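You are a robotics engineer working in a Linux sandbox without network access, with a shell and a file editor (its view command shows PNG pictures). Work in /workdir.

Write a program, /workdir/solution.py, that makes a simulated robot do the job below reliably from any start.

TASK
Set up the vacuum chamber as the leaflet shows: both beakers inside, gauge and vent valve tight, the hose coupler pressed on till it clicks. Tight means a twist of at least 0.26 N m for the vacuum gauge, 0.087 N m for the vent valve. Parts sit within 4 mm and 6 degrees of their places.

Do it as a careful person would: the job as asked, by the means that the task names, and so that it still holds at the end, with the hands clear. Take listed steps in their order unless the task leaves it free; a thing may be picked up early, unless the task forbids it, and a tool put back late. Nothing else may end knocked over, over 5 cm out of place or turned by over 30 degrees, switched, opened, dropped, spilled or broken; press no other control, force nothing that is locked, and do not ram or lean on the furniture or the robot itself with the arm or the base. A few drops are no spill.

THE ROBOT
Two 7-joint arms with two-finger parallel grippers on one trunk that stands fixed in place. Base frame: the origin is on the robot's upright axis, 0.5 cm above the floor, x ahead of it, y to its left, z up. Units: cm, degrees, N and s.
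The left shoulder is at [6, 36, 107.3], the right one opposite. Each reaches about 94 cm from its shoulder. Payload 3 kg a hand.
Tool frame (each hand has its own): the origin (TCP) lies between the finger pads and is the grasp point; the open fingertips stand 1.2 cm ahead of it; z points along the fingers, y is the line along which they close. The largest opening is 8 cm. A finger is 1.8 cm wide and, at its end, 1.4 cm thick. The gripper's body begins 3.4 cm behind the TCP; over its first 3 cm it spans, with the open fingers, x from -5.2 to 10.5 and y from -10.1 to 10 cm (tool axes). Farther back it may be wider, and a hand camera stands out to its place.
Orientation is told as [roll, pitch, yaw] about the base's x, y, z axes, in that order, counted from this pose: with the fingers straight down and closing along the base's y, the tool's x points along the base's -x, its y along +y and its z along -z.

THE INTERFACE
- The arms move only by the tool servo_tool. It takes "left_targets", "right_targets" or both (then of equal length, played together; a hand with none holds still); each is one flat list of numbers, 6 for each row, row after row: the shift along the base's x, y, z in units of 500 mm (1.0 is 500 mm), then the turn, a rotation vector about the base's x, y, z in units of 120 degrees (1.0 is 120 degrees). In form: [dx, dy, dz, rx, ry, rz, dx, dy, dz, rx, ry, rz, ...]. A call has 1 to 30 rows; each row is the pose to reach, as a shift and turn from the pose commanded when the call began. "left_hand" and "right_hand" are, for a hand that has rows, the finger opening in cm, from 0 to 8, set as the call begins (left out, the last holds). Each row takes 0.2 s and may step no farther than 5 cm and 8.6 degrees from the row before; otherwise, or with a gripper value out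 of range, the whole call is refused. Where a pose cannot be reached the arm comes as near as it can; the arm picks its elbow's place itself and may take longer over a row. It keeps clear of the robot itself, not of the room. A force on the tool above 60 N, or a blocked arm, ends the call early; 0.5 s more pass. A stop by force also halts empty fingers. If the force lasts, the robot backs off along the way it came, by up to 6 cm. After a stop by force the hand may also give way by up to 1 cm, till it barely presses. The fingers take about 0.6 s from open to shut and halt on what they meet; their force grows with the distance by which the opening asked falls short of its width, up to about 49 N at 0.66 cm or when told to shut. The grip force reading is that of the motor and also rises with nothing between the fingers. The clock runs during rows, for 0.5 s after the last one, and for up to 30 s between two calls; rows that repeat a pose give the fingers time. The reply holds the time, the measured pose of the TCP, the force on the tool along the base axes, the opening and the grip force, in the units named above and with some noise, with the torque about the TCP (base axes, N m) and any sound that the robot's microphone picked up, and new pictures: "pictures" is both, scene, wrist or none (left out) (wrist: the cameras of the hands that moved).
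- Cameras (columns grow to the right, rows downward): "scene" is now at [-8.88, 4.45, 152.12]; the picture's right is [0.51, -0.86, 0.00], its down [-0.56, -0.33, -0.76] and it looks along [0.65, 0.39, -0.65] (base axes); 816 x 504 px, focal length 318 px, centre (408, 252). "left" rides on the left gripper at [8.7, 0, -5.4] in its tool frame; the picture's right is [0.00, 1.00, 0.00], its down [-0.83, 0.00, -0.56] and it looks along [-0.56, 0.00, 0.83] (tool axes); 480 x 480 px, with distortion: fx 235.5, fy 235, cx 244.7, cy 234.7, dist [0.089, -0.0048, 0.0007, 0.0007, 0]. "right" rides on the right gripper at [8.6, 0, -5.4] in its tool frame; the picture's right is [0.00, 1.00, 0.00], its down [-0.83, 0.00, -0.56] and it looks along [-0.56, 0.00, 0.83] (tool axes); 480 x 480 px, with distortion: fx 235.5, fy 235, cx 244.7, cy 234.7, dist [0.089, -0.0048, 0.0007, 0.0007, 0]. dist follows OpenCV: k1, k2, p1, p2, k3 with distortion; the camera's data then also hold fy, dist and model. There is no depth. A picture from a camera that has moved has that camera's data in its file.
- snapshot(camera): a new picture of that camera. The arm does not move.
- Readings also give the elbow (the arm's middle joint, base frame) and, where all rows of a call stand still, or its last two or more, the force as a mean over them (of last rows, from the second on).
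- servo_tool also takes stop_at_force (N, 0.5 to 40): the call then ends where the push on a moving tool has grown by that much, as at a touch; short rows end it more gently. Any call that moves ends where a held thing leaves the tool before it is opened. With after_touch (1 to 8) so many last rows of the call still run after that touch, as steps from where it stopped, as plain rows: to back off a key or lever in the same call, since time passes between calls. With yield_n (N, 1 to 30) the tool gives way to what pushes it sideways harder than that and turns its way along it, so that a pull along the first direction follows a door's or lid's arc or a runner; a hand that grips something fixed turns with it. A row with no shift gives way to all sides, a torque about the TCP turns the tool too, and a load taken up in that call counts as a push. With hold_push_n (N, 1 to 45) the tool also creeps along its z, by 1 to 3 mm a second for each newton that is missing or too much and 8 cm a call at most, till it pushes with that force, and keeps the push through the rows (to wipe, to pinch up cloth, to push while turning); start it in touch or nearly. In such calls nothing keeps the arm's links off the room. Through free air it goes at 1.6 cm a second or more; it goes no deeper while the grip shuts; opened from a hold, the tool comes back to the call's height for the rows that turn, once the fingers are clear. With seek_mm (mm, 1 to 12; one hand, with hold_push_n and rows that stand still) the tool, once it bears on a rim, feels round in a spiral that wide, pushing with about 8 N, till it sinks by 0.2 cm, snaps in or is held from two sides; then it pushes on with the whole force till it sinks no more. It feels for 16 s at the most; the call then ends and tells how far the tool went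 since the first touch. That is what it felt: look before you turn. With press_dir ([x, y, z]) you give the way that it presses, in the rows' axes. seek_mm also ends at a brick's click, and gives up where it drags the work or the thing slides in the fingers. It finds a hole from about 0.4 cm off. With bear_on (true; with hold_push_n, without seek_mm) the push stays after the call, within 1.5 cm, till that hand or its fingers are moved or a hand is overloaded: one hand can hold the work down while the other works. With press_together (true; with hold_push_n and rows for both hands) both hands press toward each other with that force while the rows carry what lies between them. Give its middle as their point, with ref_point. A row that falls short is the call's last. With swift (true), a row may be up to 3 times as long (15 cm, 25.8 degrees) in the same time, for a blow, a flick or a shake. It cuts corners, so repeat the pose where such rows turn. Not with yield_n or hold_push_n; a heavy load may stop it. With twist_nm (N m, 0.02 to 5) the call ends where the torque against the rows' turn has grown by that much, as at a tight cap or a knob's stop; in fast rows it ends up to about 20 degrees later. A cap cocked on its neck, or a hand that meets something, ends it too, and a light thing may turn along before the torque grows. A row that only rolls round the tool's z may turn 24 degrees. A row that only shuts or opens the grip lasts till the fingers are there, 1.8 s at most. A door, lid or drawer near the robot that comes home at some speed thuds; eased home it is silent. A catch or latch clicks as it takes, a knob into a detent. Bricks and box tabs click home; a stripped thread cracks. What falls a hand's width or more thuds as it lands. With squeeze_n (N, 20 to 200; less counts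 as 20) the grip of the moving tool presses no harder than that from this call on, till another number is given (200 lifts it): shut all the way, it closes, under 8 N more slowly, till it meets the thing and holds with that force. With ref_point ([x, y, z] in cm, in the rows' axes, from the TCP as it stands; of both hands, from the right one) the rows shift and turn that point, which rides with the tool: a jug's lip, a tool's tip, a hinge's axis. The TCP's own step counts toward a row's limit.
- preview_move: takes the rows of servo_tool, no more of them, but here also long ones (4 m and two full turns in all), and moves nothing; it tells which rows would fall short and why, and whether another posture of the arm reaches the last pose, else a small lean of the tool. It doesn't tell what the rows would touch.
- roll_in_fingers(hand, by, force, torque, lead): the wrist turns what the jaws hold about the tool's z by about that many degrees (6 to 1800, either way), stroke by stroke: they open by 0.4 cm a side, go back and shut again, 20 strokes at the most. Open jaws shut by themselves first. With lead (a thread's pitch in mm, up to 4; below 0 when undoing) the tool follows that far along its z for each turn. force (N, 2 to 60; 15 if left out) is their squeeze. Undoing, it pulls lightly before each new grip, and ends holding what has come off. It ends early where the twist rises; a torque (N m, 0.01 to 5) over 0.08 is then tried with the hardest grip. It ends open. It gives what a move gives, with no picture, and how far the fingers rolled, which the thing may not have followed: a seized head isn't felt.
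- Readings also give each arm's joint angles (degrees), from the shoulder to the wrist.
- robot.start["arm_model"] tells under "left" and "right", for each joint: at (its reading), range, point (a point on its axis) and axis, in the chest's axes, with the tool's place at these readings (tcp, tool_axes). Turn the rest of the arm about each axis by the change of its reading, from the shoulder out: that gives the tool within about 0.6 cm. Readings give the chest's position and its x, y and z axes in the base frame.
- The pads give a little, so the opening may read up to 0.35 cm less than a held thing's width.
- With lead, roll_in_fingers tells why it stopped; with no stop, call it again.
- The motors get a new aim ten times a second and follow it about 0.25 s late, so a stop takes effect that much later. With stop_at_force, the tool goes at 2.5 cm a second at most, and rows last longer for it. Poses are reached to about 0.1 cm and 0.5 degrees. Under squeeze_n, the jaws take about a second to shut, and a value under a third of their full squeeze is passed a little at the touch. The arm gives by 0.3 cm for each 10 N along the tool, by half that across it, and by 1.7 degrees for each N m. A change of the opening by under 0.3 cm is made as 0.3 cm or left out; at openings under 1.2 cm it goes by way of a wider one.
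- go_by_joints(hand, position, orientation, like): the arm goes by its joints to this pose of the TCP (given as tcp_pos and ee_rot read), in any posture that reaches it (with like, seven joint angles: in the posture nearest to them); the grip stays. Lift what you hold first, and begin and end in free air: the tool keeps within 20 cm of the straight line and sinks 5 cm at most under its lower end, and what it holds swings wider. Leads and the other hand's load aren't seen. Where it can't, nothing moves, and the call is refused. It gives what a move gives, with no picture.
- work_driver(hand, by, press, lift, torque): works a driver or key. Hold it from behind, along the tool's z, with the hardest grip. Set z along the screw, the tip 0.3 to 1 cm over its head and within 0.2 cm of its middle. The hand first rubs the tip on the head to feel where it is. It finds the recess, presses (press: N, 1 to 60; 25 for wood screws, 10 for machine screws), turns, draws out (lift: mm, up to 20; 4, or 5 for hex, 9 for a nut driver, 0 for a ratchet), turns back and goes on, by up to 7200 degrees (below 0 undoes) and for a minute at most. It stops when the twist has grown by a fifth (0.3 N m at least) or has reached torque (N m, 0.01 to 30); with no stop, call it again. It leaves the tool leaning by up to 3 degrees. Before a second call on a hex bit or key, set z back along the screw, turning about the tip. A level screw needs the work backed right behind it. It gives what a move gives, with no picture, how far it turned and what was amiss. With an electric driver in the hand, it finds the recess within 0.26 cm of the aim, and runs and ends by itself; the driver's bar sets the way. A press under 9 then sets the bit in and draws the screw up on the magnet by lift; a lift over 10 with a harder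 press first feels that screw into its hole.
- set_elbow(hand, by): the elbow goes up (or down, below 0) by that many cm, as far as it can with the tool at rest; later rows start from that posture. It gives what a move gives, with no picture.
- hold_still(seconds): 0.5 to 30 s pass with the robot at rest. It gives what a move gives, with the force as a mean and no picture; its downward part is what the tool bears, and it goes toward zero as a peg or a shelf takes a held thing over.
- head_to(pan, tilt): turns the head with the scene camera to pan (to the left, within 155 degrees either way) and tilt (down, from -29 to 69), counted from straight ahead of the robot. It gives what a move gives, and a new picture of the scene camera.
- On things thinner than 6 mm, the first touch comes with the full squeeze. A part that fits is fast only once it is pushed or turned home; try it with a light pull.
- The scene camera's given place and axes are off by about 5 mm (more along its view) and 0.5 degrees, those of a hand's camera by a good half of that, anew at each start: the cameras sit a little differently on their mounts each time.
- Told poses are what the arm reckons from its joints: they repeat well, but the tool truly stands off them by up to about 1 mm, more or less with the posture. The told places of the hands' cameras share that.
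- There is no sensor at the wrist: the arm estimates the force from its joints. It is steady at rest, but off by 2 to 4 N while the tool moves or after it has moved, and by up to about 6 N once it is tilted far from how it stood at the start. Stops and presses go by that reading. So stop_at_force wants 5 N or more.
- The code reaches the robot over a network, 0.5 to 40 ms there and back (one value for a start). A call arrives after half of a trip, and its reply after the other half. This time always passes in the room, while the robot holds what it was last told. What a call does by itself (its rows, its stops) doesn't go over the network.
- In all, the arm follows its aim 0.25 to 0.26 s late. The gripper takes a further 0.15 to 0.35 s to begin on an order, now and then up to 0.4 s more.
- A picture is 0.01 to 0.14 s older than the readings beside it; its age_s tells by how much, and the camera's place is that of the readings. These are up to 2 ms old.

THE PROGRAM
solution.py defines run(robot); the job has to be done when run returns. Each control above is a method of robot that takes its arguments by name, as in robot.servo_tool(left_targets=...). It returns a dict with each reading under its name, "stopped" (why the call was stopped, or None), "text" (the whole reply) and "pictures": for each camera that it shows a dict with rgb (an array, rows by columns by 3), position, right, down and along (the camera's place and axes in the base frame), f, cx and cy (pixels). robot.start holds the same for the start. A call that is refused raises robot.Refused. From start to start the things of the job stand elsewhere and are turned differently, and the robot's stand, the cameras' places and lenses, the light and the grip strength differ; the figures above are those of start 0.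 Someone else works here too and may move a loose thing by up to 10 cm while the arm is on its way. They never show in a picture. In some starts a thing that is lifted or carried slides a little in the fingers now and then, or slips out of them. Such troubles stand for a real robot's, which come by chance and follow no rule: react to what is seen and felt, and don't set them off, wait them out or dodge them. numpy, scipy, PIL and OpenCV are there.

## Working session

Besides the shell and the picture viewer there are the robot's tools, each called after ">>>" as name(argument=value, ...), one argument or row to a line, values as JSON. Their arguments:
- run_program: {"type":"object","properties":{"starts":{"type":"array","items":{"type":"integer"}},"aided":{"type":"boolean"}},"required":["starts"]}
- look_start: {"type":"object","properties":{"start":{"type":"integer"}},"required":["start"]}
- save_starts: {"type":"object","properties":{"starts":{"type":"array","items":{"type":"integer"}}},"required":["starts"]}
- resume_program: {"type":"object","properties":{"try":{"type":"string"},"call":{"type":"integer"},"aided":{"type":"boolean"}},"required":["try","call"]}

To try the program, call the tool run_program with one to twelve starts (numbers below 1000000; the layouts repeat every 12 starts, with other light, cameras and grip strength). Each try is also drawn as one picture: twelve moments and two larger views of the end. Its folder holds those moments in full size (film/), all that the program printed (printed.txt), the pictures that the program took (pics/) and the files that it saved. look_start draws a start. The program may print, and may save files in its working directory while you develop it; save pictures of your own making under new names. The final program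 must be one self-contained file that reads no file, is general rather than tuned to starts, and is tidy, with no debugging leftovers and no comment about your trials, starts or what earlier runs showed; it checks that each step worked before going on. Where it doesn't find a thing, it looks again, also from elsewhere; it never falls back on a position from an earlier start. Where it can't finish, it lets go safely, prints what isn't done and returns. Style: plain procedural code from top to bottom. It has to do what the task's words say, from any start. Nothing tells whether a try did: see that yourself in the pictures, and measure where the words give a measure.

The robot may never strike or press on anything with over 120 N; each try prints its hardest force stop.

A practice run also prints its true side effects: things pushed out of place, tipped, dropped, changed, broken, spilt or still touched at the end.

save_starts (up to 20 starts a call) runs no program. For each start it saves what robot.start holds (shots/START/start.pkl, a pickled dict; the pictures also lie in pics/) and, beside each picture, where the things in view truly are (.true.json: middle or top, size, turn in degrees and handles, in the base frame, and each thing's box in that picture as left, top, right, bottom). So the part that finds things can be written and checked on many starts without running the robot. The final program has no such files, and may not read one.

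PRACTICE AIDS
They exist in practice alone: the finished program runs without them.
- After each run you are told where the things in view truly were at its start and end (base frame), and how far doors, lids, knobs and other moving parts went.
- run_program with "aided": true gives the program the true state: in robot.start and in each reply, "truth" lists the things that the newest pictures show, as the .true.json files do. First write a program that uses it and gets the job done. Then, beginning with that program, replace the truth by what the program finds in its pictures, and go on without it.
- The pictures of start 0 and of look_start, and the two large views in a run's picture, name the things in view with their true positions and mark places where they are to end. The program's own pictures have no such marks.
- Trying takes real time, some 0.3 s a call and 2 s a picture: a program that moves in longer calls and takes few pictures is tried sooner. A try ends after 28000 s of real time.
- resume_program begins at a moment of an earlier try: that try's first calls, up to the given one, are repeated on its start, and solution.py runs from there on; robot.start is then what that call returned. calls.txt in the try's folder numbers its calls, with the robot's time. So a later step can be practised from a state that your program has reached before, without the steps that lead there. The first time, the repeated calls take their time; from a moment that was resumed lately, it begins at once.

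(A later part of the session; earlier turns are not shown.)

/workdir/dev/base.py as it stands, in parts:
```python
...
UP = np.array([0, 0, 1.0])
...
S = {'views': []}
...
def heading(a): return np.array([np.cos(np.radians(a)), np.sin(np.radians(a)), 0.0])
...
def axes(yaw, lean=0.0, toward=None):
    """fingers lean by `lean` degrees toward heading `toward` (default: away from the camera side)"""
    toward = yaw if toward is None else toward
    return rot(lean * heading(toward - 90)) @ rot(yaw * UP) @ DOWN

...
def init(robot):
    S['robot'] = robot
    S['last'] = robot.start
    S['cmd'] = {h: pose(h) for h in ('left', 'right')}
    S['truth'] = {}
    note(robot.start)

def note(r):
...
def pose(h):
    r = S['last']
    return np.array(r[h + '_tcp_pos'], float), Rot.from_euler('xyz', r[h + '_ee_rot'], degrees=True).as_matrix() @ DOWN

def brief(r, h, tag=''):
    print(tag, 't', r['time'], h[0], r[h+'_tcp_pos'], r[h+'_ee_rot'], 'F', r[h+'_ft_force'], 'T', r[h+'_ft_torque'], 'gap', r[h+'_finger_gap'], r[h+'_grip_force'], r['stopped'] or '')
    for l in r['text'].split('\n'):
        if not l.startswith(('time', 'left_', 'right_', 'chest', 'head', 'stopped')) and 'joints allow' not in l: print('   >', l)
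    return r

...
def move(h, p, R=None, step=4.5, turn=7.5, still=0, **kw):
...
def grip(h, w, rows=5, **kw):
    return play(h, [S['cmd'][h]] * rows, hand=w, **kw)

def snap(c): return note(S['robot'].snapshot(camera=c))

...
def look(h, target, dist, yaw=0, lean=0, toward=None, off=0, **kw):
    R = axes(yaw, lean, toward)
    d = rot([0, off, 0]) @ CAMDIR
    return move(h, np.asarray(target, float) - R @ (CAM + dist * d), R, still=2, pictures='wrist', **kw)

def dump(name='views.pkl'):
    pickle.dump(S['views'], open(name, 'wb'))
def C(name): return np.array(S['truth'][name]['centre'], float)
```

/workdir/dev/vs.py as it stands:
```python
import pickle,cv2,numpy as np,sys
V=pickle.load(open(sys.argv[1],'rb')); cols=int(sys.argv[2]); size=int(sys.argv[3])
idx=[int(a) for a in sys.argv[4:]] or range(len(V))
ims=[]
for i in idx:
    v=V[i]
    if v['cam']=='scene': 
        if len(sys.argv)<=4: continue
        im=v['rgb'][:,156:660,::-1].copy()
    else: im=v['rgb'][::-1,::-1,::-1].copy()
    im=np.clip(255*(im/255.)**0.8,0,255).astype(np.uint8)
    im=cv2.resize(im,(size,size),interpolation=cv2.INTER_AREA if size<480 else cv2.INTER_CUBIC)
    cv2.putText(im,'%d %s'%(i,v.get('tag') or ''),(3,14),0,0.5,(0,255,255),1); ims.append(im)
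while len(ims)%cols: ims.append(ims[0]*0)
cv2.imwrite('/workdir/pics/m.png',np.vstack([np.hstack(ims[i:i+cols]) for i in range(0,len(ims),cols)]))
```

>>> resume_program(
  try="008_start7",
  call=70,
  aided=true,
)

```text
start 7: the program ran to its end; ended at 282 s after 107 calls; force stops 0; side effects: none; picture: runs/010_start7/film.png
truly, at the start (base frame, cm): vacuum pot middle [84.3, 12.4, 79.6], turned 1.0 degrees; cup carrier middle [62.2, 13.6, 78.8], turned 163.0 degrees; silicone beaker middle [82.9, 27.6, 78.3], turned -54.0 degrees; silicone beaker middle [81.4, 48.7, 78.3], turned -37.0 degrees; rim gasket middle [62.6, 40.1, 75.1], turned -77.0 degrees; chamber lid middle [67.0, -13.6, 77.3], turned -84.0 degrees; vacuum gauge middle [71.3, -47.6, 75.4], turned -154.0 degrees; vent valve middle [63.1, -32.9, 75.8], turned 66.0 degrees; hose coupler middle [71.8, -39.8, 78.3], turned -89.0 degrees; fittings holder middle [71.1, -33.0, 76.1], turned -89.0 degrees; leaflet middle [105.9, 27.6, 88.1], turned -88.0 degrees; vacuum hose middle [96.5, -25.4, 75.6]
truly, at the end (base frame, cm): vacuum pot middle [84.3, 12.4, 79.6], turned 1.0 degrees; cup carrier middle [62.2, 13.6, 78.8], turned 163.0 degrees; silicone beaker middle [82.9, 27.6, 78.3], turned -54.0 degrees; silicone beaker middle [81.4, 48.7, 78.3], turned -37.0 degrees; rim gasket middle [62.6, 40.1, 75.1], turned -77.0 degrees; chamber lid middle [67.0, -13.8, 77.3], turned -147.0 degrees; vacuum gauge middle [67.0, -13.8, 80.8], turned 87.0 degrees; vent valve middle [72.0, -10.5, 79.7], turned 42.0 degrees; hose coupler middle [71.9, -39.8, 78.3], turned -88.0 degrees; fittings holder middle [71.2, -33.1, 76.1], turned -88.0 degrees; vacuum hose middle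 [96.6, -25.4, 75.6]
30:-0.01/83.47/3/0.2 60:-0.07/83.46/4/0.3 90:0.04/83.44/4/0.3 120:0.05/83.39/3/0.1 150:-0.04/83.36/4/0.4
(81.1, -108.0) (77.3, -84.0)
180:0.09/83.52/6/0.0 210:-0.06/83.52/6/0.2 240:-0.02/83.50/6/0.0 270:-0.12/83.49/6/0.3 300:0.03/83.48/6/0.2 330:-0.05/83.45/8/0.1
(81.0, 71.0) (77.3, -84.0)
360:0.20/83.33/5/0.2 390:-0.04/83.33/3/0.3 420:0.02/83.31/4/0.2 450:0.09/83.33/4/0.1 480:-0.20/83.29/2/0.3 510:-0.14/83.27/3/0.2
(81.0, -109.0) (77.3, -84.0)
540:0.02/83.35/5/0.3 570:0.12/83.31/7/0.1 600:-0.07/83.32/6/0.1 630:-0.18/83.31/3/0.3 660:0.03/83.27/4/0.5 690:-0.06/83.27/3/0.3
(80.9, 72.0) (77.3, -83.0)
720:0.23/83.26/6/0.1 750:0.11/83.26/5/0.3 780:-0.02/83.23/3/0.5 810:-0.03/83.23/2/0.2(-49.0, -80.0) 818:0.15/83.22/2/0.4(-56.0, -80.0) 826:0.20/83.22/2/0.4(-64.0, -80.0) 834:0.18/83.20/2/0.3(-72.0, -80.0) 842:0.06/83.19/1/0.4(-80.0, -80.0) 850:0.00/83.19/1/0.1(-89.0, -80.0) 858:0.03/83.21/1/0.2(-96.0, -80.0)
(80.8, -97.0) (77.3, -80.0)
866:0.03/83.25/18/0.2(-105.0, -77.0) 874:0.00/83.23/17/0.4(-112.0, -77.0) 882:-0.17/83.23/18/0.3(-120.0, -77.0) 890:-0.14/83.23/19/0.4(-128.0, -77.0) 898:-0.02/83.22/19/0.2(-136.0, -77.0) 906:0.11/83.22/18/0.2(-145.0, -77.0) 914:-0.09/83.21/18/0.3(-152.0, -77.0) 922:-0.15/83.22/19/0.3(-160.0, -77.0) 930:-0.02/83.21/19/0.3(-168.0, -77.0) 938:0.00/83.20/19/0.3(-176.0, -77.0) 946:0.03/83.20/18/0.7(176.0, -77.0) 954:0.16/83.18/18/0.7(168.0, -77.0) 962:0.09/83.18/16/0.9(160.0, -78.0) 970:0.45/83.19/15/1.4(153.0, -81.0)(153.0, -81.0) 978:0.61/83.19/12/1.4(145.0, -89.0)(145.0, -89.0) 986:0.74/83.16/12/1.5(138.0, -96.0)(138.0, -96.0) 994:0.73/83.05/12/1.3(129.0, -105.0)(129.0, -105.0) 1002:0.59/83.00/12/1.7(122.0, -112.0)(122.0, -112.0) 1010:0.71/82.96/11/1.5(114.0, -120.0)(114.0, -120.0) 1018:0.51/82.91/11/1.4(105.0, -129.0)(105.0,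 -129.0) 1026:0.56/82.87/10/1.4(97.0, -137.0)(97.0, -137.0) 1034:0.60/82.84/8/1.0(89.0, -145.0)(89.0, -145.0)
(81.2, 87.0) (77.7, -146.0)
```

```bash
cd /workdir/runs/010_start7; cat printed.txt
```

```text
30:-0.01/83.47/3/0.2 60:-0.07/83.46/4/0.3 90:0.04/83.44/4/0.3 120:0.05/83.39/3/0.1 150:-0.04/83.36/4/0.4
(81.1, -108.0) (77.3, -84.0)
180:0.09/83.52/6/0.0 210:-0.06/83.52/6/0.2 240:-0.02/83.50/6/0.0 270:-0.12/83.49/6/0.3 300:0.03/83.48/6/0.2 330:-0.05/83.45/8/0.1
(81.0, 71.0) (77.3, -84.0)
360:0.20/83.33/5/0.2 390:-0.04/83.33/3/0.3 420:0.02/83.31/4/0.2 450:0.09/83.33/4/0.1 480:-0.20/83.29/2/0.3 510:-0.14/83.27/3/0.2
(81.0, -109.0) (77.3, -84.0)
540:0.02/83.35/5/0.3 570:0.12/83.31/7/0.1 600:-0.07/83.32/6/0.1 630:-0.18/83.31/3/0.3 660:0.03/83.27/4/0.5 690:-0.06/83.27/3/0.3
(80.9, 72.0) (77.3, -83.0)
720:0.23/83.26/6/0.1 750:0.11/83.26/5/0.3 780:-0.02/83.23/3/0.5 810:-0.03/83.23/2/0.2(-49.0, -80.0) 818:0.15/83.22/2/0.4(-56.0, -80.0) 826:0.20/83.22/2/0.4(-64.0, -80.0) 834:0.18/83.20/2/0.3(-72.0, -80.0) 842:0.06/83.19/1/0.4(-80.0, -80.0) 850:0.00/83.19/1/0.1(-89.0, -80.0) 858:0.03/83.21/1/0.2(-96.0, -80.0)
(80.8, -97.0) (77.3, -80.0)
866:0.03/83.25/18/0.2(-105.0, -77.0) 874:0.00/83.23/17/0.4(-112.0, -77.0) 882:-0.17/83.23/18/0.3(-120.0, -77.0) 890:-0.14/83.23/19/0.4(-128.0, -77.0) 898:-0.02/83.22/19/0.2(-136.0, -77.0) 906:0.11/83.22/18/0.2(-145.0, -77.0) 914:-0.09/83.21/18/0.3(-152.0, -77.0) 922:-0.15/83.22/19/0.3(-160.0, -77.0) 930:-0.02/83.21/19/0.3(-168.0, -77.0) 938:0.00/83.20/19/0.3(-176.0, -77.0) 946:0.03/83.20/18/0.7(176.0, -77.0) 954:0.16/83.18/18/0.7(168.0, -77.0) 962:0.09/83.18/16/0.9(160.0, -78.0) 970:0.45/83.19/15/1.4(153.0, -81.0)(153.0, -81.0) 978:0.61/83.19/12/1.4(145.0, -89.0)(145.0, -89.0) 986:0.74/83.16/12/1.5(138.0, -96.0)(138.0, -96.0) 994:0.73/83.05/12/1.3(129.0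, -105.0)(129.0, -105.0) 1002:0.59/83.00/12/1.7(122.0, -112.0)(122.0, -112.0) 1010:0.71/82.96/11/1.5(114.0, -120.0)(114.0, -120.0) 1018:0.51/82.91/11/1.4(105.0, -129.0)(105.0, -129.0) 1026:0.56/82.87/10/1.4(97.0, -137.0)(97.0, -137.0) 1034:0.60/82.84/8/1.0(89.0, -145.0)(89.0, -145.0)
(81.2, 87.0) (77.7, -146.0)
```

```bash
cd /workdir/dev; cat > e8.py <<'E'
h='left'
def B(r,t=''): return brief(r,h,t)
def tv(n): 
    t=S['truth'][n]; print(n,t['centre'],t['yaw'],t['tilt'],t['foot_top_z'])
def down(p,n,lim=7):
    for i in range(n):
        r=move(h,p-0.2*i*UP,step=1,still=2); print('  %.2f F%s'%(r[h+'_tcp_pos'][2],r[h+'_ft_force']),end='')
        if i==0: f0=r[h+'_ft_force'][2]
        if r[h+'_ft_force'][2]-f0>lim: break
    print()
def at(c,z): return np.array([c[0],c[1],z])
def run(robot):
    init(robot)
    move('right',[40,-40,110])
    T=73.5; P=C('vacuum pot'); c=C('cup carrier')
    beakers=[t['centre'] for t in robot.start['truth'] if t['name']=='silicone beaker']
    S['tag']='carrier'
    move(h,at(c,T+14),axes(0),hand=4,pictures='wrist'); move(h,at(c,T+8.3),step=2,still=1); B(grip(h,0,squeeze_n=40),'grip')
    B(move(h,at(c,T+22),step=2,still=3,pictures='wrist'),'up'); move(h,at(P,T+20),step=3,pictures='wrist'); down(at(P,T+9.6),8); grip(h,4,pictures='wrist'); move(h,at(P,T+20),pictures='wrist'); tv('cup carrier')
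    look(h,at(P,T+3),26,0,-15)
    S['tag']='beaker'
    c=C('cup carrier'); yaw=S['truth']['cup carrier']['yaw']
    for s,b in zip((-1,1),beakers):
        move(h,at(b,T+22),axes(0),hand=7);move(h,at(b,T+11),pictures='wrist'); move(h,at(b,T+7.2),step=1,still=1); B(grip(h,0,rows=8,squeeze_n=20),'grip')
        B(move(h,at(b,T+20),step=1.5,still=3,pictures='wrist'),'up'); q=c+s*4.6*heading(yaw)
        move(h,at(q,T+20),axes(yaw),step=2,pictures='wrist'); move(h,at(q,T+11),step=1.5,pictures='wrist'); down(at(q,T+9.0),9); grip(h,6.2,pictures='wrist'); move(h,at(q,T+20),step=2,pictures='wrist')
        print([ (t['centre'],t['tilt']) for t in S['last']['truth'] if t['name']=='silicone beaker'])
    S['tag']='gasket'
    g=C('rim gasket'); d=8.55*heading(90)
    move(h,at(g+d,T+20),axes(0),hand=4); move(h,at(g+d,T+6),pictures='wrist'); move(h,at(g+d,T+1.45),step=1,still=1); B(grip(h,0,rows=8,squeeze_n=40,pictures='wrist'),'grip')
    B(move(h,at(g+d,T+16),step=2,still=3,pictures='wrist'),'up'); tv('rim gasket')
    move(h,at(P+d,T+14),step=3,pictures='wrist'); tv('rim gasket'); down(at(P+d,T+12.2),12,10); tv('rim gasket'); grip(h,3,pictures='wrist'); move(h,at(P+d,T+20),step=2,pictures='wrist'); tv('rim gasket')
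    look(h,at(P,T+10),24,0,0)
    S['tag']='lid'
    l=C('chamber lid'); yaw=S['truth']['chamber lid']['yaw']
    move(h,at(l,T+22),axes(yaw),hand=5); move(h,at(l,T+8),pictures='wrist'); move(h,at(l,T+3.2),step=1,still=1); B(grip(h,0,rows=8,squeeze_n=200,pictures='wrist'),'grip')
    B(move(h,at(l,T+18),step=2,still=3,pictures='wrist'),'up'); tv('chamber lid')
    move(h,at(P,T+16.5),step=3,pictures='wrist'); tv('chamber lid'); down(at(P,T+14.8),12,25); tv('chamber lid'); tv('rim gasket'); grip(h,4,pictures='wrist'); move(h,at(P,T+24),step=2,pictures='wrist'); tv('chamber lid');tv('rim gasket')
    look(h,at(P,T+12),24,0,0); look(h,at(P,T+12),22,0,-15)
    dump()
E
cat base.py e8.py > ../solution.py
```

```text
(no output)
```

>>> run_program(
  starts=[0],
  aided=true,
)

```text
start 0: the program ran to its end; ended at 159 s after 92 calls; force stops 0; side effects: none; picture: runs/011_start0/film.png
truly, at the start (base frame, cm): vacuum pot middle [78.7, 37.2, 78.7], turned 113.0 degrees; cup carrier middle [56.3, 40.8, 78.0], turned 91.0 degrees; silicone beaker middle [67.0, 54.8, 77.5], turned -79.0 degrees; silicone beaker middle [75.3, 60.6, 77.5], turned 159.0 degrees; rim gasket middle [52.8, 68.3, 74.3], turned 10.0 degrees; chamber lid middle [65.8, 10.9, 76.5], turned -72.0 degrees; vacuum gauge middle [60.4, -15.2, 74.6], turned -43.0 degrees; vent valve middle [59.1, -5.9, 75.0], turned -41.0 degrees; hose coupler middle [72.4, -17.8, 77.5], turned -85.0 degrees
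truly, at the end (base frame, cm): vacuum pot middle [78.7, 37.2, 78.7], turned 113.0 degrees; cup carrier middle [78.8, 37.2, 78.5], turned 91.0 degrees; silicone beaker middle [66.0, 47.3, 75.7], turned -3.0 degrees; silicone beaker middle [78.8, 41.8, 78.5], turned -110.0 degrees; rim gasket middle [78.7, 37.2, 83.8], turned 11.0 degrees; chamber lid middle [78.7, 37.2, 87.0], turned -72.0 degrees; vacuum gauge middle [60.4, -15.2, 74.6], turned -43.0 degrees; vent valve middle [59.1, -5.9, 75.0], turned -41.0 degrees; hose coupler middle [72.4, -17.8, 77.5], turned -85.0 degrees; leaflet middle [96.2, 58.3, 86.5], turned -79.0 degrees
pose is now the measured one
up t 37.8 l [66.93, 54.82, 87.88] [0.1, 0.0, -0.1] F [0.2, 0.3, -0.6] T [0.01, 0.03, -0.2] gap 4.28 0.1 stopped in row 6 (left hand): the held thing left the tool; the commanded pose is now the measured one
  82.54 F[-0.8, -0.3, 1.6]  82.32 F[0.1, 0.3, 1.4]  82.13 F[-0.6, 1.2, 1.4]  81.95 F[-0.1, -0.3, 0.7]  81.75 F[-0.5, -0.1, 0.0]  81.56 F[1.7, 0.4, 0.7]  81.34 F[0.7, 1.5, 0.5]  81.13 F[-0.9, 1.1, 0.9]  80.92 F[-1.4, 0.4, -0.6]
[([66.0, 47.3, 75.7], 87), ([75.3, 60.6, 77.5], 0)]
grip t 68.0 l [75.29, 60.66, 80.8] [0.0, -0.1, 0.1] F [-0.2, 0.3, 1.0] T [-0.22, -0.05, -0.07] gap 5.17 20.2 
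up t 71.0 l [75.29, 60.57, 93.59] [-0.1, -0.1, 0.1] F [-0.8, 0.0, -1.8] T [-0.09, -0.13, -0.16] gap 5.17 19.6 
  82.56 F[-0.2, 0.2, -1.7]  82.38 F[-0.4, 0.6, -1.6]  82.15 F[-0.4, -0.5, -3.1]  82.01 F[0.3, 0.0, -1.4]  81.80 F[0.6, -0.2, 0.0]  81.79 F[-0.6, -0.1, 3.5]  81.78 F[-1.4, -0.1, 6.9]
[([66.0, 47.3, 75.7], 87), ([78.8, 41.8, 78.5], 0)]
grip t 98.9 l [52.77, 76.9, 74.94] [-0.1, -0.1, 0.0] F [-1.5, -0.8, 1.4] T [-0.01, -0.35, 0.17] gap 1.27 35.6 
up t 101.6 l [52.72, 76.84, 89.45] [-0.1, -0.1, 0.0] F [0.6, 0.6, -0.8] T [-0.16, 0.0, -0.25] gap 1.27 35.4 
rim gasket [52.7, 68.4, 88.8] 11.0 0 [88.0, 89.6]
rim gasket [78.7, 37.3, 86.9] 11.0 0 [86.1, 87.7]
  85.68 F[-1.2, 0.5, -1.1]  85.47 F[0.1, -1.0, -0.7]  85.30 F[-0.7, -1.3, -0.9]  85.15 F[-1.6, -0.6, -0.5]  84.88 F[-0.7, -1.2, 0.5]  84.71 F[0.1, 0.3, 0.5]  84.47 F[-1.6, 0.1, -0.3]  84.42 F[-1.5, -0.1, 3.7]  84.42 F[-2.9, -0.3, 7.1]  84.42 F[-4.4, -0.4, 10.5]
rim gasket [78.8, 37.3, 83.8] 11.0 0 [83.0, 84.7]
rim gasket [78.8, 37.3, 83.8] 11.0 0 [83.0, 84.6]
grip t 130.6 l [65.7, 10.93, 76.62] [0.0, -0.2, -71.9] F [1.2, -0.5, -2.3] T [-0.16, -0.23, 0.06] gap 2.4 49.0 
up t 134.1 l [65.77, 10.93, 91.61] [0.0, -0.1, -72.0] F [-0.6, 0.0, -13.8] T [-0.22, -0.14, -0.18] gap 2.4 48.7 
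chamber lid [65.7, 10.9, 91.5] -72.0 0 [88.4, 94.5]
chamber lid [78.7, 37.2, 89.9] -72.0 0 [86.9, 92.9]
  88.30 F[-0.2, 0.1, -14.4]  88.11 F[-0.2, 0.8, -14.2]  87.86 F[-0.7, -0.2, -13.5]  87.69 F[0.9, 0.1, -13.5]  87.49 F[-0.8, 0.2, -14.5]  87.28 F[-0.7, 1.7, -14.1]  87.13 F[-0.6, 1.0, -13.2]  87.12 F[-1.1, 1.3, -9.0]  87.12 F[-0.8, 0.3, -2.6]  87.12 F[3.2, 1.8, 1.1]  87.12 F[1.1, 1.8, 4.5]  87.12 F[-0.9, 2.0, 9.6]
chamber lid [78.7, 37.2, 87.0] -72.0 0 [84.0, 90.0]
rim gasket [78.7, 37.2, 83.8] 11.0 0 [83.0, 84.6]
chamber lid [78.7, 37.2, 87.0] -72.0 0 [84.0, 90.0]
rim gasket [78.7, 37.2, 83.8] 11.0 0 [83.0, 84.6]
```

```bash
cd /workdir/runs/011_start0; head -c 2600 printed.txt; python3 /workdir/dev/vs.py views.pkl 7 270
```

```text
grip t 7.5 l [56.25, 40.81, 81.77] [0.0, 0.0, 0.0] F [-1.1, 0.4, -0.1] T [-0.24, -0.14, 0.06] gap 1.8 38.8 
up t 10.1 l [56.22, 40.79, 95.54] [0.0, 0.0, 0.0] F [0.3, 0.3, -0.7] T [-0.09, 0.01, -0.19] gap 1.8 38.7 
  83.08 F[-1.0, 0.6, -0.7]  82.92 F[-1.3, 0.4, -0.7]  82.69 F[-0.5, -0.2, -0.3]  82.52 F[-0.6, -0.3, -1.0]  82.34 F[-0.7, 0.0, -1.0]  82.31 F[-1.9, -0.2, 5.1]  82.29 F[-1.7, 0.1, 4.7]  82.28 F[-0.4, -0.3, 8.6]
cup carrier [78.8, 37.2, 78.5] 91.0 0 [74.0, 83.0]
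grip t 36.2 l [66.96, 54.8, 80.73] [0.0, 0.1, -0.1] F [0.0, 0.2, 0.5] T [-0.14, 0.0, 0.17] gap 5.08 19.7 
beaker t 37.8 l [66.93, 54.82, 87.88] [0.1, 0.0, -0.1] F [0.2, 0.3, -0.6] T [0.01, 0.03, -0.2] gap 4.28 0.1 stopped in row 6 (left hand): the held thing left the tool; the commanded pose is now the measured one
up t 37.8 l [66.93, 54.82, 87.88] [0.1, 0.0, -0.1] F [0.2, 0.3, -0.6] T [0.01, 0.03, -0.2] gap 4.28 0.1 stopped in row 6 (left hand): the held thing left the tool; the commanded pose is now the measured one
  82.54 F[-0.8, -0.3, 1.6]  82.32 F[0.1, 0.3, 1.4]  82.13 F[-0.6, 1.2, 1.4]  81.95 F[-0.1, -0.3, 0.7]  81.75 F[-0.5, -0.1, 0.0]  81.56 F[1.7, 0.4, 0.7]  81.34 F[0.7, 1.5, 0.5]  81.13 F[-0.9, 1.1, 0.9]  80.92 F[-1.4, 0.4, -0.6]
[([66.0, 47.3, 75.7], 87), ([75.3, 60.6, 77.5], 0)]
grip t 68.0 l [75.29, 60.66, 80.8] [0.0, -0.1, 0.1] F [-0.2, 0.3, 1.0] T [-0.22, -0.05, -0.07] gap 5.17 20.2 
up t 71.0 l [75.29, 60.57, 93.59] [-0.1, -0.1, 0.1] F [-0.8, 0.0, -1.8] T [-0.09, -0.13, -0.16] gap 5.17 19.6 
  82.56 F[-0.2, 0.2, -1.7]  82.38 F[-0.4, 0.6, -1.6]  82.15 F[-0.4, -0.5, -3.1]  82.01 F[0.3, 0.0, -1.4]  81.80 F[0.6, -0.2, 0.0]  81.79 F[-0.6, -0.1, 3.5]  81.78 F[-1.4, -0.1, 6.9]
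[([66.0, 47.3, 75.7], 87), ([78.8, 41.8, 78.5], 0)]
grip t 98.9 l [52.77, 76.9, 74.94] [-0.1, -0.1, 0.0] F [-1.5, -0.8, 1.4] T [-0.01, -0.35, 0.17] gap 1.27 35.6 
up t 101.6 l [52.72, 76.84, 89.45] [-0.1, -0.1, 0.0] F [0.6, 0.6, -0.8] T [-0.16, 0.0, -0.25] gap 1.27 35.4 
rim gasket [52.7, 68.4, 88.8] 11.0 0 [88.0, 89.6]
rim gasket [78.7, 37.3, 86.9] 11.0 0 [86.1, 87.7]
  85.68 F[-1.2, 0.5, -1.1]  85.47 F[0.1, -1.0, -0.7]  85.30 F[-0.7, -1.3, -0.9]  85.15 F[-1.6, -0.6, -0.5]  84.88 F[-0.7, -1.2, 0.5]  84.71 F[0.1, 0.3, 0.5]  84.47 F[-1.6, 0.1, -0.3]  84.42 F[-1.5, -0.1, 3.7]  84.42 F[-2.9, -0.3, 7.1]  84.42 F[-4.4, -0.4, 10.5]
rim gasket [78.8, 37.3, 83.8] 11.0 0 [83.0, 84.7]
rim gasket [78.8, 37.3, 83.8] 11.0 0 [83.0, 84.6]
grip t 130.6 l [65.7, 10.93, 76.62] [0.0, -0.2, -71.9] F [1.2, -0.5, -2.3] T [-0.16, -0.23, 0.06] gap 2.4 49.0 
up t 134.1 l [65.77, 10.93, 91.61] [0.0, -0.1, -72.0] F [-0.6, 0.0, -13.8
```

View /workdir/pics/m.png

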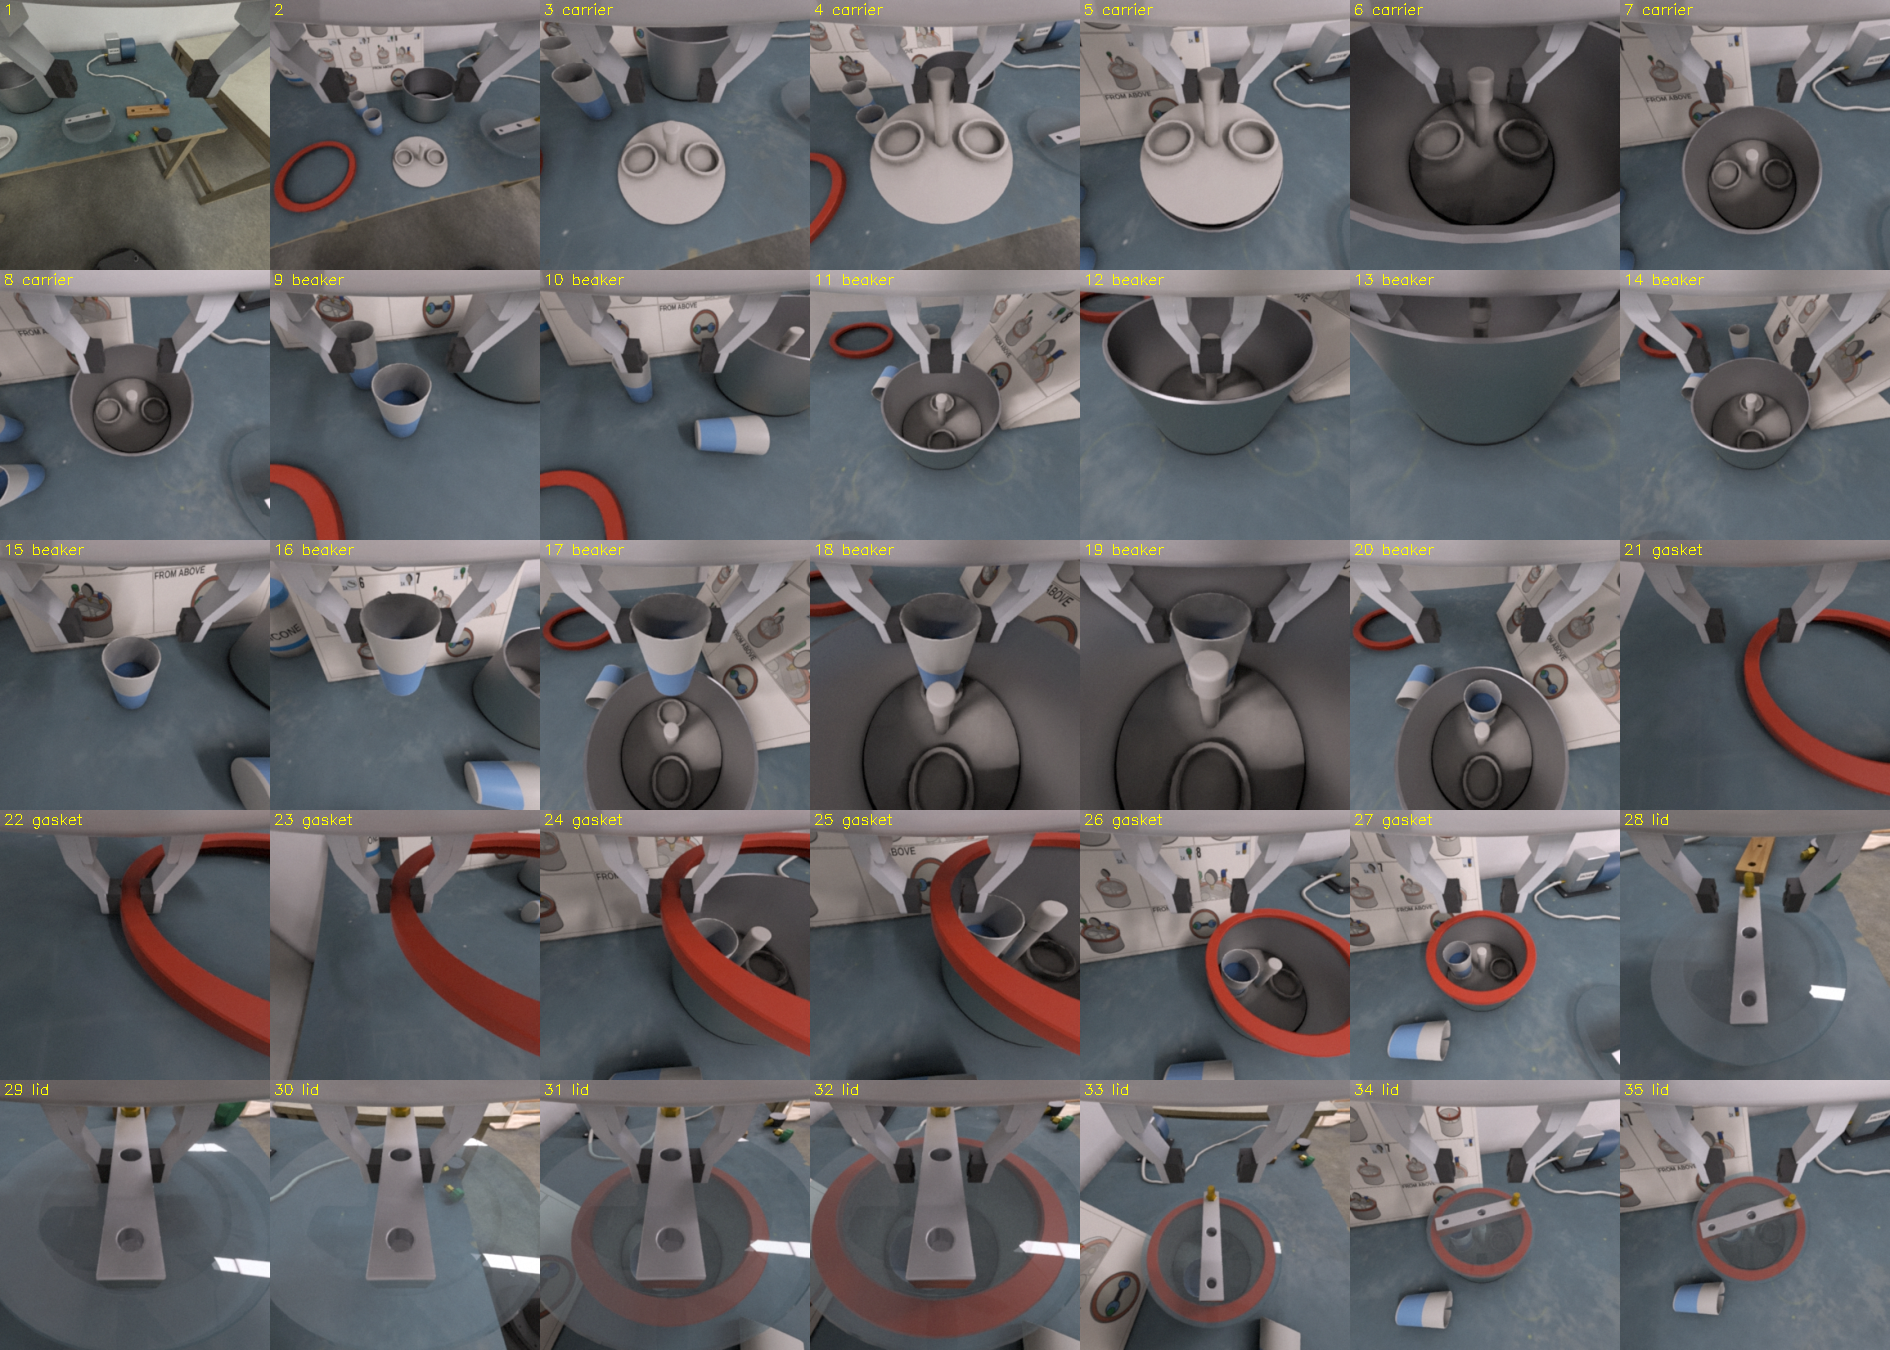

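```bash
cd /workdir/dev; tail -1 ../runs/010_start7/calls.txt; cat > e9.py <<'E'
h='right'
def B(r,t=''): return brief(r,h,t)
def tv(n): 
    t=S['truth'][n]; print(n,t['centre'],t.get('yaw'),t.get('tilt'),t.get('foot_top_z'),t.get('corners',''))
def at(c,z): return np.array([c[0],c[1],z])
def run(robot):
    init(robot)
    T=74.3; k=np.array([71.42,-39.87,0])
    move(h,at(k,T+20),axes(0),hand=4);move(h,at(k,T+10),pictures='wrist'); move(h,at(k,T+5.2),step=1,still=1); B(grip(h,0,rows=7,squeeze_n=200,pictures='wrist'),'grip')
    for z in (5.5,5.8,6.2,7,8): B(move(h,at(k,T+z),step=.3,still=2),'up')
    tv('hose coupler'); tv('fittings holder')
    move(h,at(k,T+22),step=2,pictures='both')
    for q in [(66,-10),(62,0),(58,5),(54,10),(51,14),(48,18),(45,22)]:
        r=B(move(h,at(q,T+22),step=2,still=3,pictures='wrist'),'far'); tv('hose coupler')
        if np.linalg.norm(r['right_ft_force'][:2])>7: break
    note(robot.head_to(pan=0,tilt=45)); tv('vacuum hose')
    n=np.array([61.97,-17.07,0])
    move(h,at(n,T+22),step=3);move(h,at(n,T+12),step=2,pictures='wrist'); move(h,at(n,T+9.6),step=1,still=1,pictures='wrist')
    for i in range(22):
        r=B(move(h,at(n,T+9.2-0.2*i),step=.2,still=1),'dn%d'%i)
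        if r['right_ft_force'][2]>47 or 'click' in r['text']: break
    print(r.keys()); tv('hose coupler'); snap(h)
    p=pose(h)[0]
    for dz in (0,.2,.4): B(move(h,at(n,p[2]+dz),step=.2,still=2),'pull')
    move(h,at(n,p[2])); grip(h,3.2,pictures='wrist'); move(h,at(n,T+18),step=2,pictures='both'); tv('hose coupler'); tv('chamber lid')
    dump()
E
cat base.py e9.py > ../solution.py
```

```text
177 282.3 s servo_tool
```

```bash
cd /workdir; ls; ls dev runs; cat dev/base.py; cat dev/e9.py
```

```text
dev
pics
runs
shots
solution.py
start0
tab.py
dev:
base.py
cal7.pkl
e1.py
e2.py
e3.py
e4.py
e5.py
e6.py
e7.py
e8.py
e9.py
fit0.py
meas.py
meas2.py
mont.py
vs.py
zoom.py

runs:
002_start1
003_start7
004_start7
006_start7
007_start7
008_start7
009_start7
010_start7
011_start0
import pickle
import numpy as np
import cv2
from scipy.spatial.transform import Rotation as Rot

DOWN = np.diag([-1.0, 1.0, -1.0])
UP = np.array([0, 0, 1.0])
SHOULDER = {'left': np.array([6, 36, 107.3]), 'right': np.array([6, -36, 107.3])}
S = {'views': []}

def rot(v): return Rot.from_rotvec(v, degrees=True).as_matrix()
def rotvec(R): return Rot.from_matrix(R).as_rotvec(degrees=True)
def heading(a): return np.array([np.cos(np.radians(a)), np.sin(np.radians(a)), 0.0])
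def angle_of(v): return np.degrees(np.arctan2(v[1], v[0]))
def wrap(a, period=360.0): return (a + period / 2) % period - period / 2

def axes(yaw, lean=0.0, toward=None):
    """fingers lean by `lean` degrees toward heading `toward` (default: away from the camera side)"""
    toward = yaw if toward is None else toward
    return rot(lean * heading(toward - 90)) @ rot(yaw * UP) @ DOWN

def split(h, p, R):
    z = R[:, 2]
    lean = np.degrees(np.arccos(np.clip(-z[2], -1, 1)))
    swing = lean * heading(angle_of(z) - 90)
    yaw = angle_of(-(rot(-swing) @ R)[:, 0])
    mid = angle_of(p - SHOULDER[h]) + (45 if h == 'right' else -45)
    return swing, mid + wrap(yaw - mid)

def init(robot):
    S['robot'] = robot
    S['last'] = robot.start
    S['cmd'] = {h: pose(h) for h in ('left', 'right')}
    S['truth'] = {}
    note(robot.start)

def note(r):
    if 'left_tcp_pos' in r: S['last'] = r
    for t in r.get('truth', []):
        S['truth'][t['name']] = t
    for c, pic in r.get('pictures', {}).items():
        v = dict(pic); v['cam'] = c; v['truth'] = r.get('truth'); v['tag'] = S.get('tag')
        if c != 'scene':
            v['tcp'], v['tool'] = pose(c); v['gap'] = S['last'][c + '_finger_gap']; v['joints'] = S['last'][c + '_joint angles']
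        S['views'].append(v)
    return r

def pose(h):
    r = S['last']
    return np.array(r[h + '_tcp_pos'], float), Rot.from_euler('xyz', r[h + '_ee_rot'], degrees=True).as_matrix() @ DOWN

def brief(r, h, tag=''):
    print(tag, 't', r['time'], h[0], r[h+'_tcp_pos'], r[h+'_ee_rot'], 'F', r[h+'_ft_force'], 'T', r[h+'_ft_torque'], 'gap', r[h+'_finger_gap'], r[h+'_grip_force'], r['stopped'] or '')
    for l in r['text'].split('\n'):
        if not l.startswith(('time', 'left_', 'right_', 'chest', 'head', 'stopped')) and 'joints allow' not in l: print('   >', l)
    return r

def play(h, poses, **kw):
    p0, R0 = S['cmd'][h]
    rows = [float(x) for p, R in poses for x in list((p - p0) / 50) + list(rotvec(R @ R0.T) / 120)]
    if 'hand' in kw: kw[h + '_hand'] = kw.pop('hand')
    r = note(S['robot'].servo_tool(**{h + '_targets': rows}, **kw))
    S['cmd'][h] = poses[-1]
    if r['stopped'] or 'hold_push_n' in kw or 'yield_n' in kw or 'out of reach' in r['text']:
        S['cmd'][h] = pose(h)
    if r['stopped'] or 'out of reach' in r['text'] or S.get('verbose'): brief(r, h, S.get('tag', ''))
    return r

def move(h, p, R=None, step=4.5, turn=7.5, still=0, **kw):
    p0, R0 = S['cmd'][h]
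    p = np.asarray(p, float)
    R = R0 if R is None else R
    s0, y0 = split(h, p0, R0); s1, y1 = split(h, p, R)
    total = np.linalg.norm(s1 - s0) + abs(y1 - y0)
    n = max(1, int(np.ceil(max(np.linalg.norm(p - p0) / step, total / turn))))
    poses = [(p0 + (p - p0) * t, rot(s0 + (s1 - s0) * t) @ axes(y0 + (y1 - y0) * t)) for t in np.arange(1, n + 1) / n]
    poses += [poses[-1]] * still
    chunk = 30 if total < 130 else 16
    for i in range(0, len(poses), chunk):
        k = dict(kw)
        if i + chunk < len(poses): k.pop('pictures', None)
        r = play(h, poses[i:i + chunk], **k)
        if r['stopped'] or 'out of reach' in r['text']: break
    return r

def grip(h, w, rows=5, **kw):
    return play(h, [S['cmd'][h]] * rows, hand=w, **kw)

def snap(c): return note(S['robot'].snapshot(camera=c))

CAM = np.array([8.7, 0, -5.4]); CAMDIR = np.array([-0.563, 0, 0.826])
def look(h, target, dist, yaw=0, lean=0, toward=None, off=0, **kw):
    R = axes(yaw, lean, toward)
    d = rot([0, off, 0]) @ CAMDIR
    return move(h, np.asarray(target, float) - R @ (CAM + dist * d), R, still=2, pictures='wrist', **kw)

def dump(name='views.pkl'):
    pickle.dump(S['views'], open(name, 'wb'))
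def C(name): return np.array(S['truth'][name]['centre'], float)
h='right'
def B(r,t=''): return brief(r,h,t)
def tv(n): 
    t=S['truth'][n]; print(n,t['centre'],t.get('yaw'),t.get('tilt'),t.get('foot_top_z'),t.get('corners',''))
def at(c,z): return np.array([c[0],c[1],z])
def run(robot):
    init(robot)
    T=74.3; k=np.array([71.42,-39.87,0])
    move(h,at(k,T+20),axes(0),hand=4);move(h,at(k,T+10),pictures='wrist'); move(h,at(k,T+5.2),step=1,still=1); B(grip(h,0,rows=7,squeeze_n=200,pictures='wrist'),'grip')
    for z in (5.5,5.8,6.2,7,8): B(move(h,at(k,T+z),step=.3,still=2),'up')
    tv('hose coupler'); tv('fittings holder')
    move(h,at(k,T+22),step=2,pictures='both')
    for q in [(66,-10),(62,0),(58,5),(54,10),(51,14),(48,18),(45,22)]:
        r=B(move(h,at(q,T+22),step=2,still=3,pictures='wrist'),'far'); tv('hose coupler')
        if np.linalg.norm(r['right_ft_force'][:2])>7: break
    note(robot.head_to(pan=0,tilt=45)); tv('vacuum hose')
    n=np.array([61.97,-17.07,0])
    move(h,at(n,T+22),step=3);move(h,at(n,T+12),step=2,pictures='wrist'); move(h,at(n,T+9.6),step=1,still=1,pictures='wrist')
    for i in range(22):
        r=B(move(h,at(n,T+9.2-0.2*i),step=.2,still=1),'dn%d'%i)
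        if r['right_ft_force'][2]>47 or 'click' in r['text']: break
    print(r.keys()); tv('hose coupler'); snap(h)
    p=pose(h)[0]
    for dz in (0,.2,.4): B(move(h,at(n,p[2]+dz),step=.2,still=2),'pull')
    move(h,at(n,p[2])); grip(h,3.2,pictures='wrist'); move(h,at(n,T+18),step=2,pictures='both'); tv('hose coupler'); tv('chamber lid')
    dump()
```

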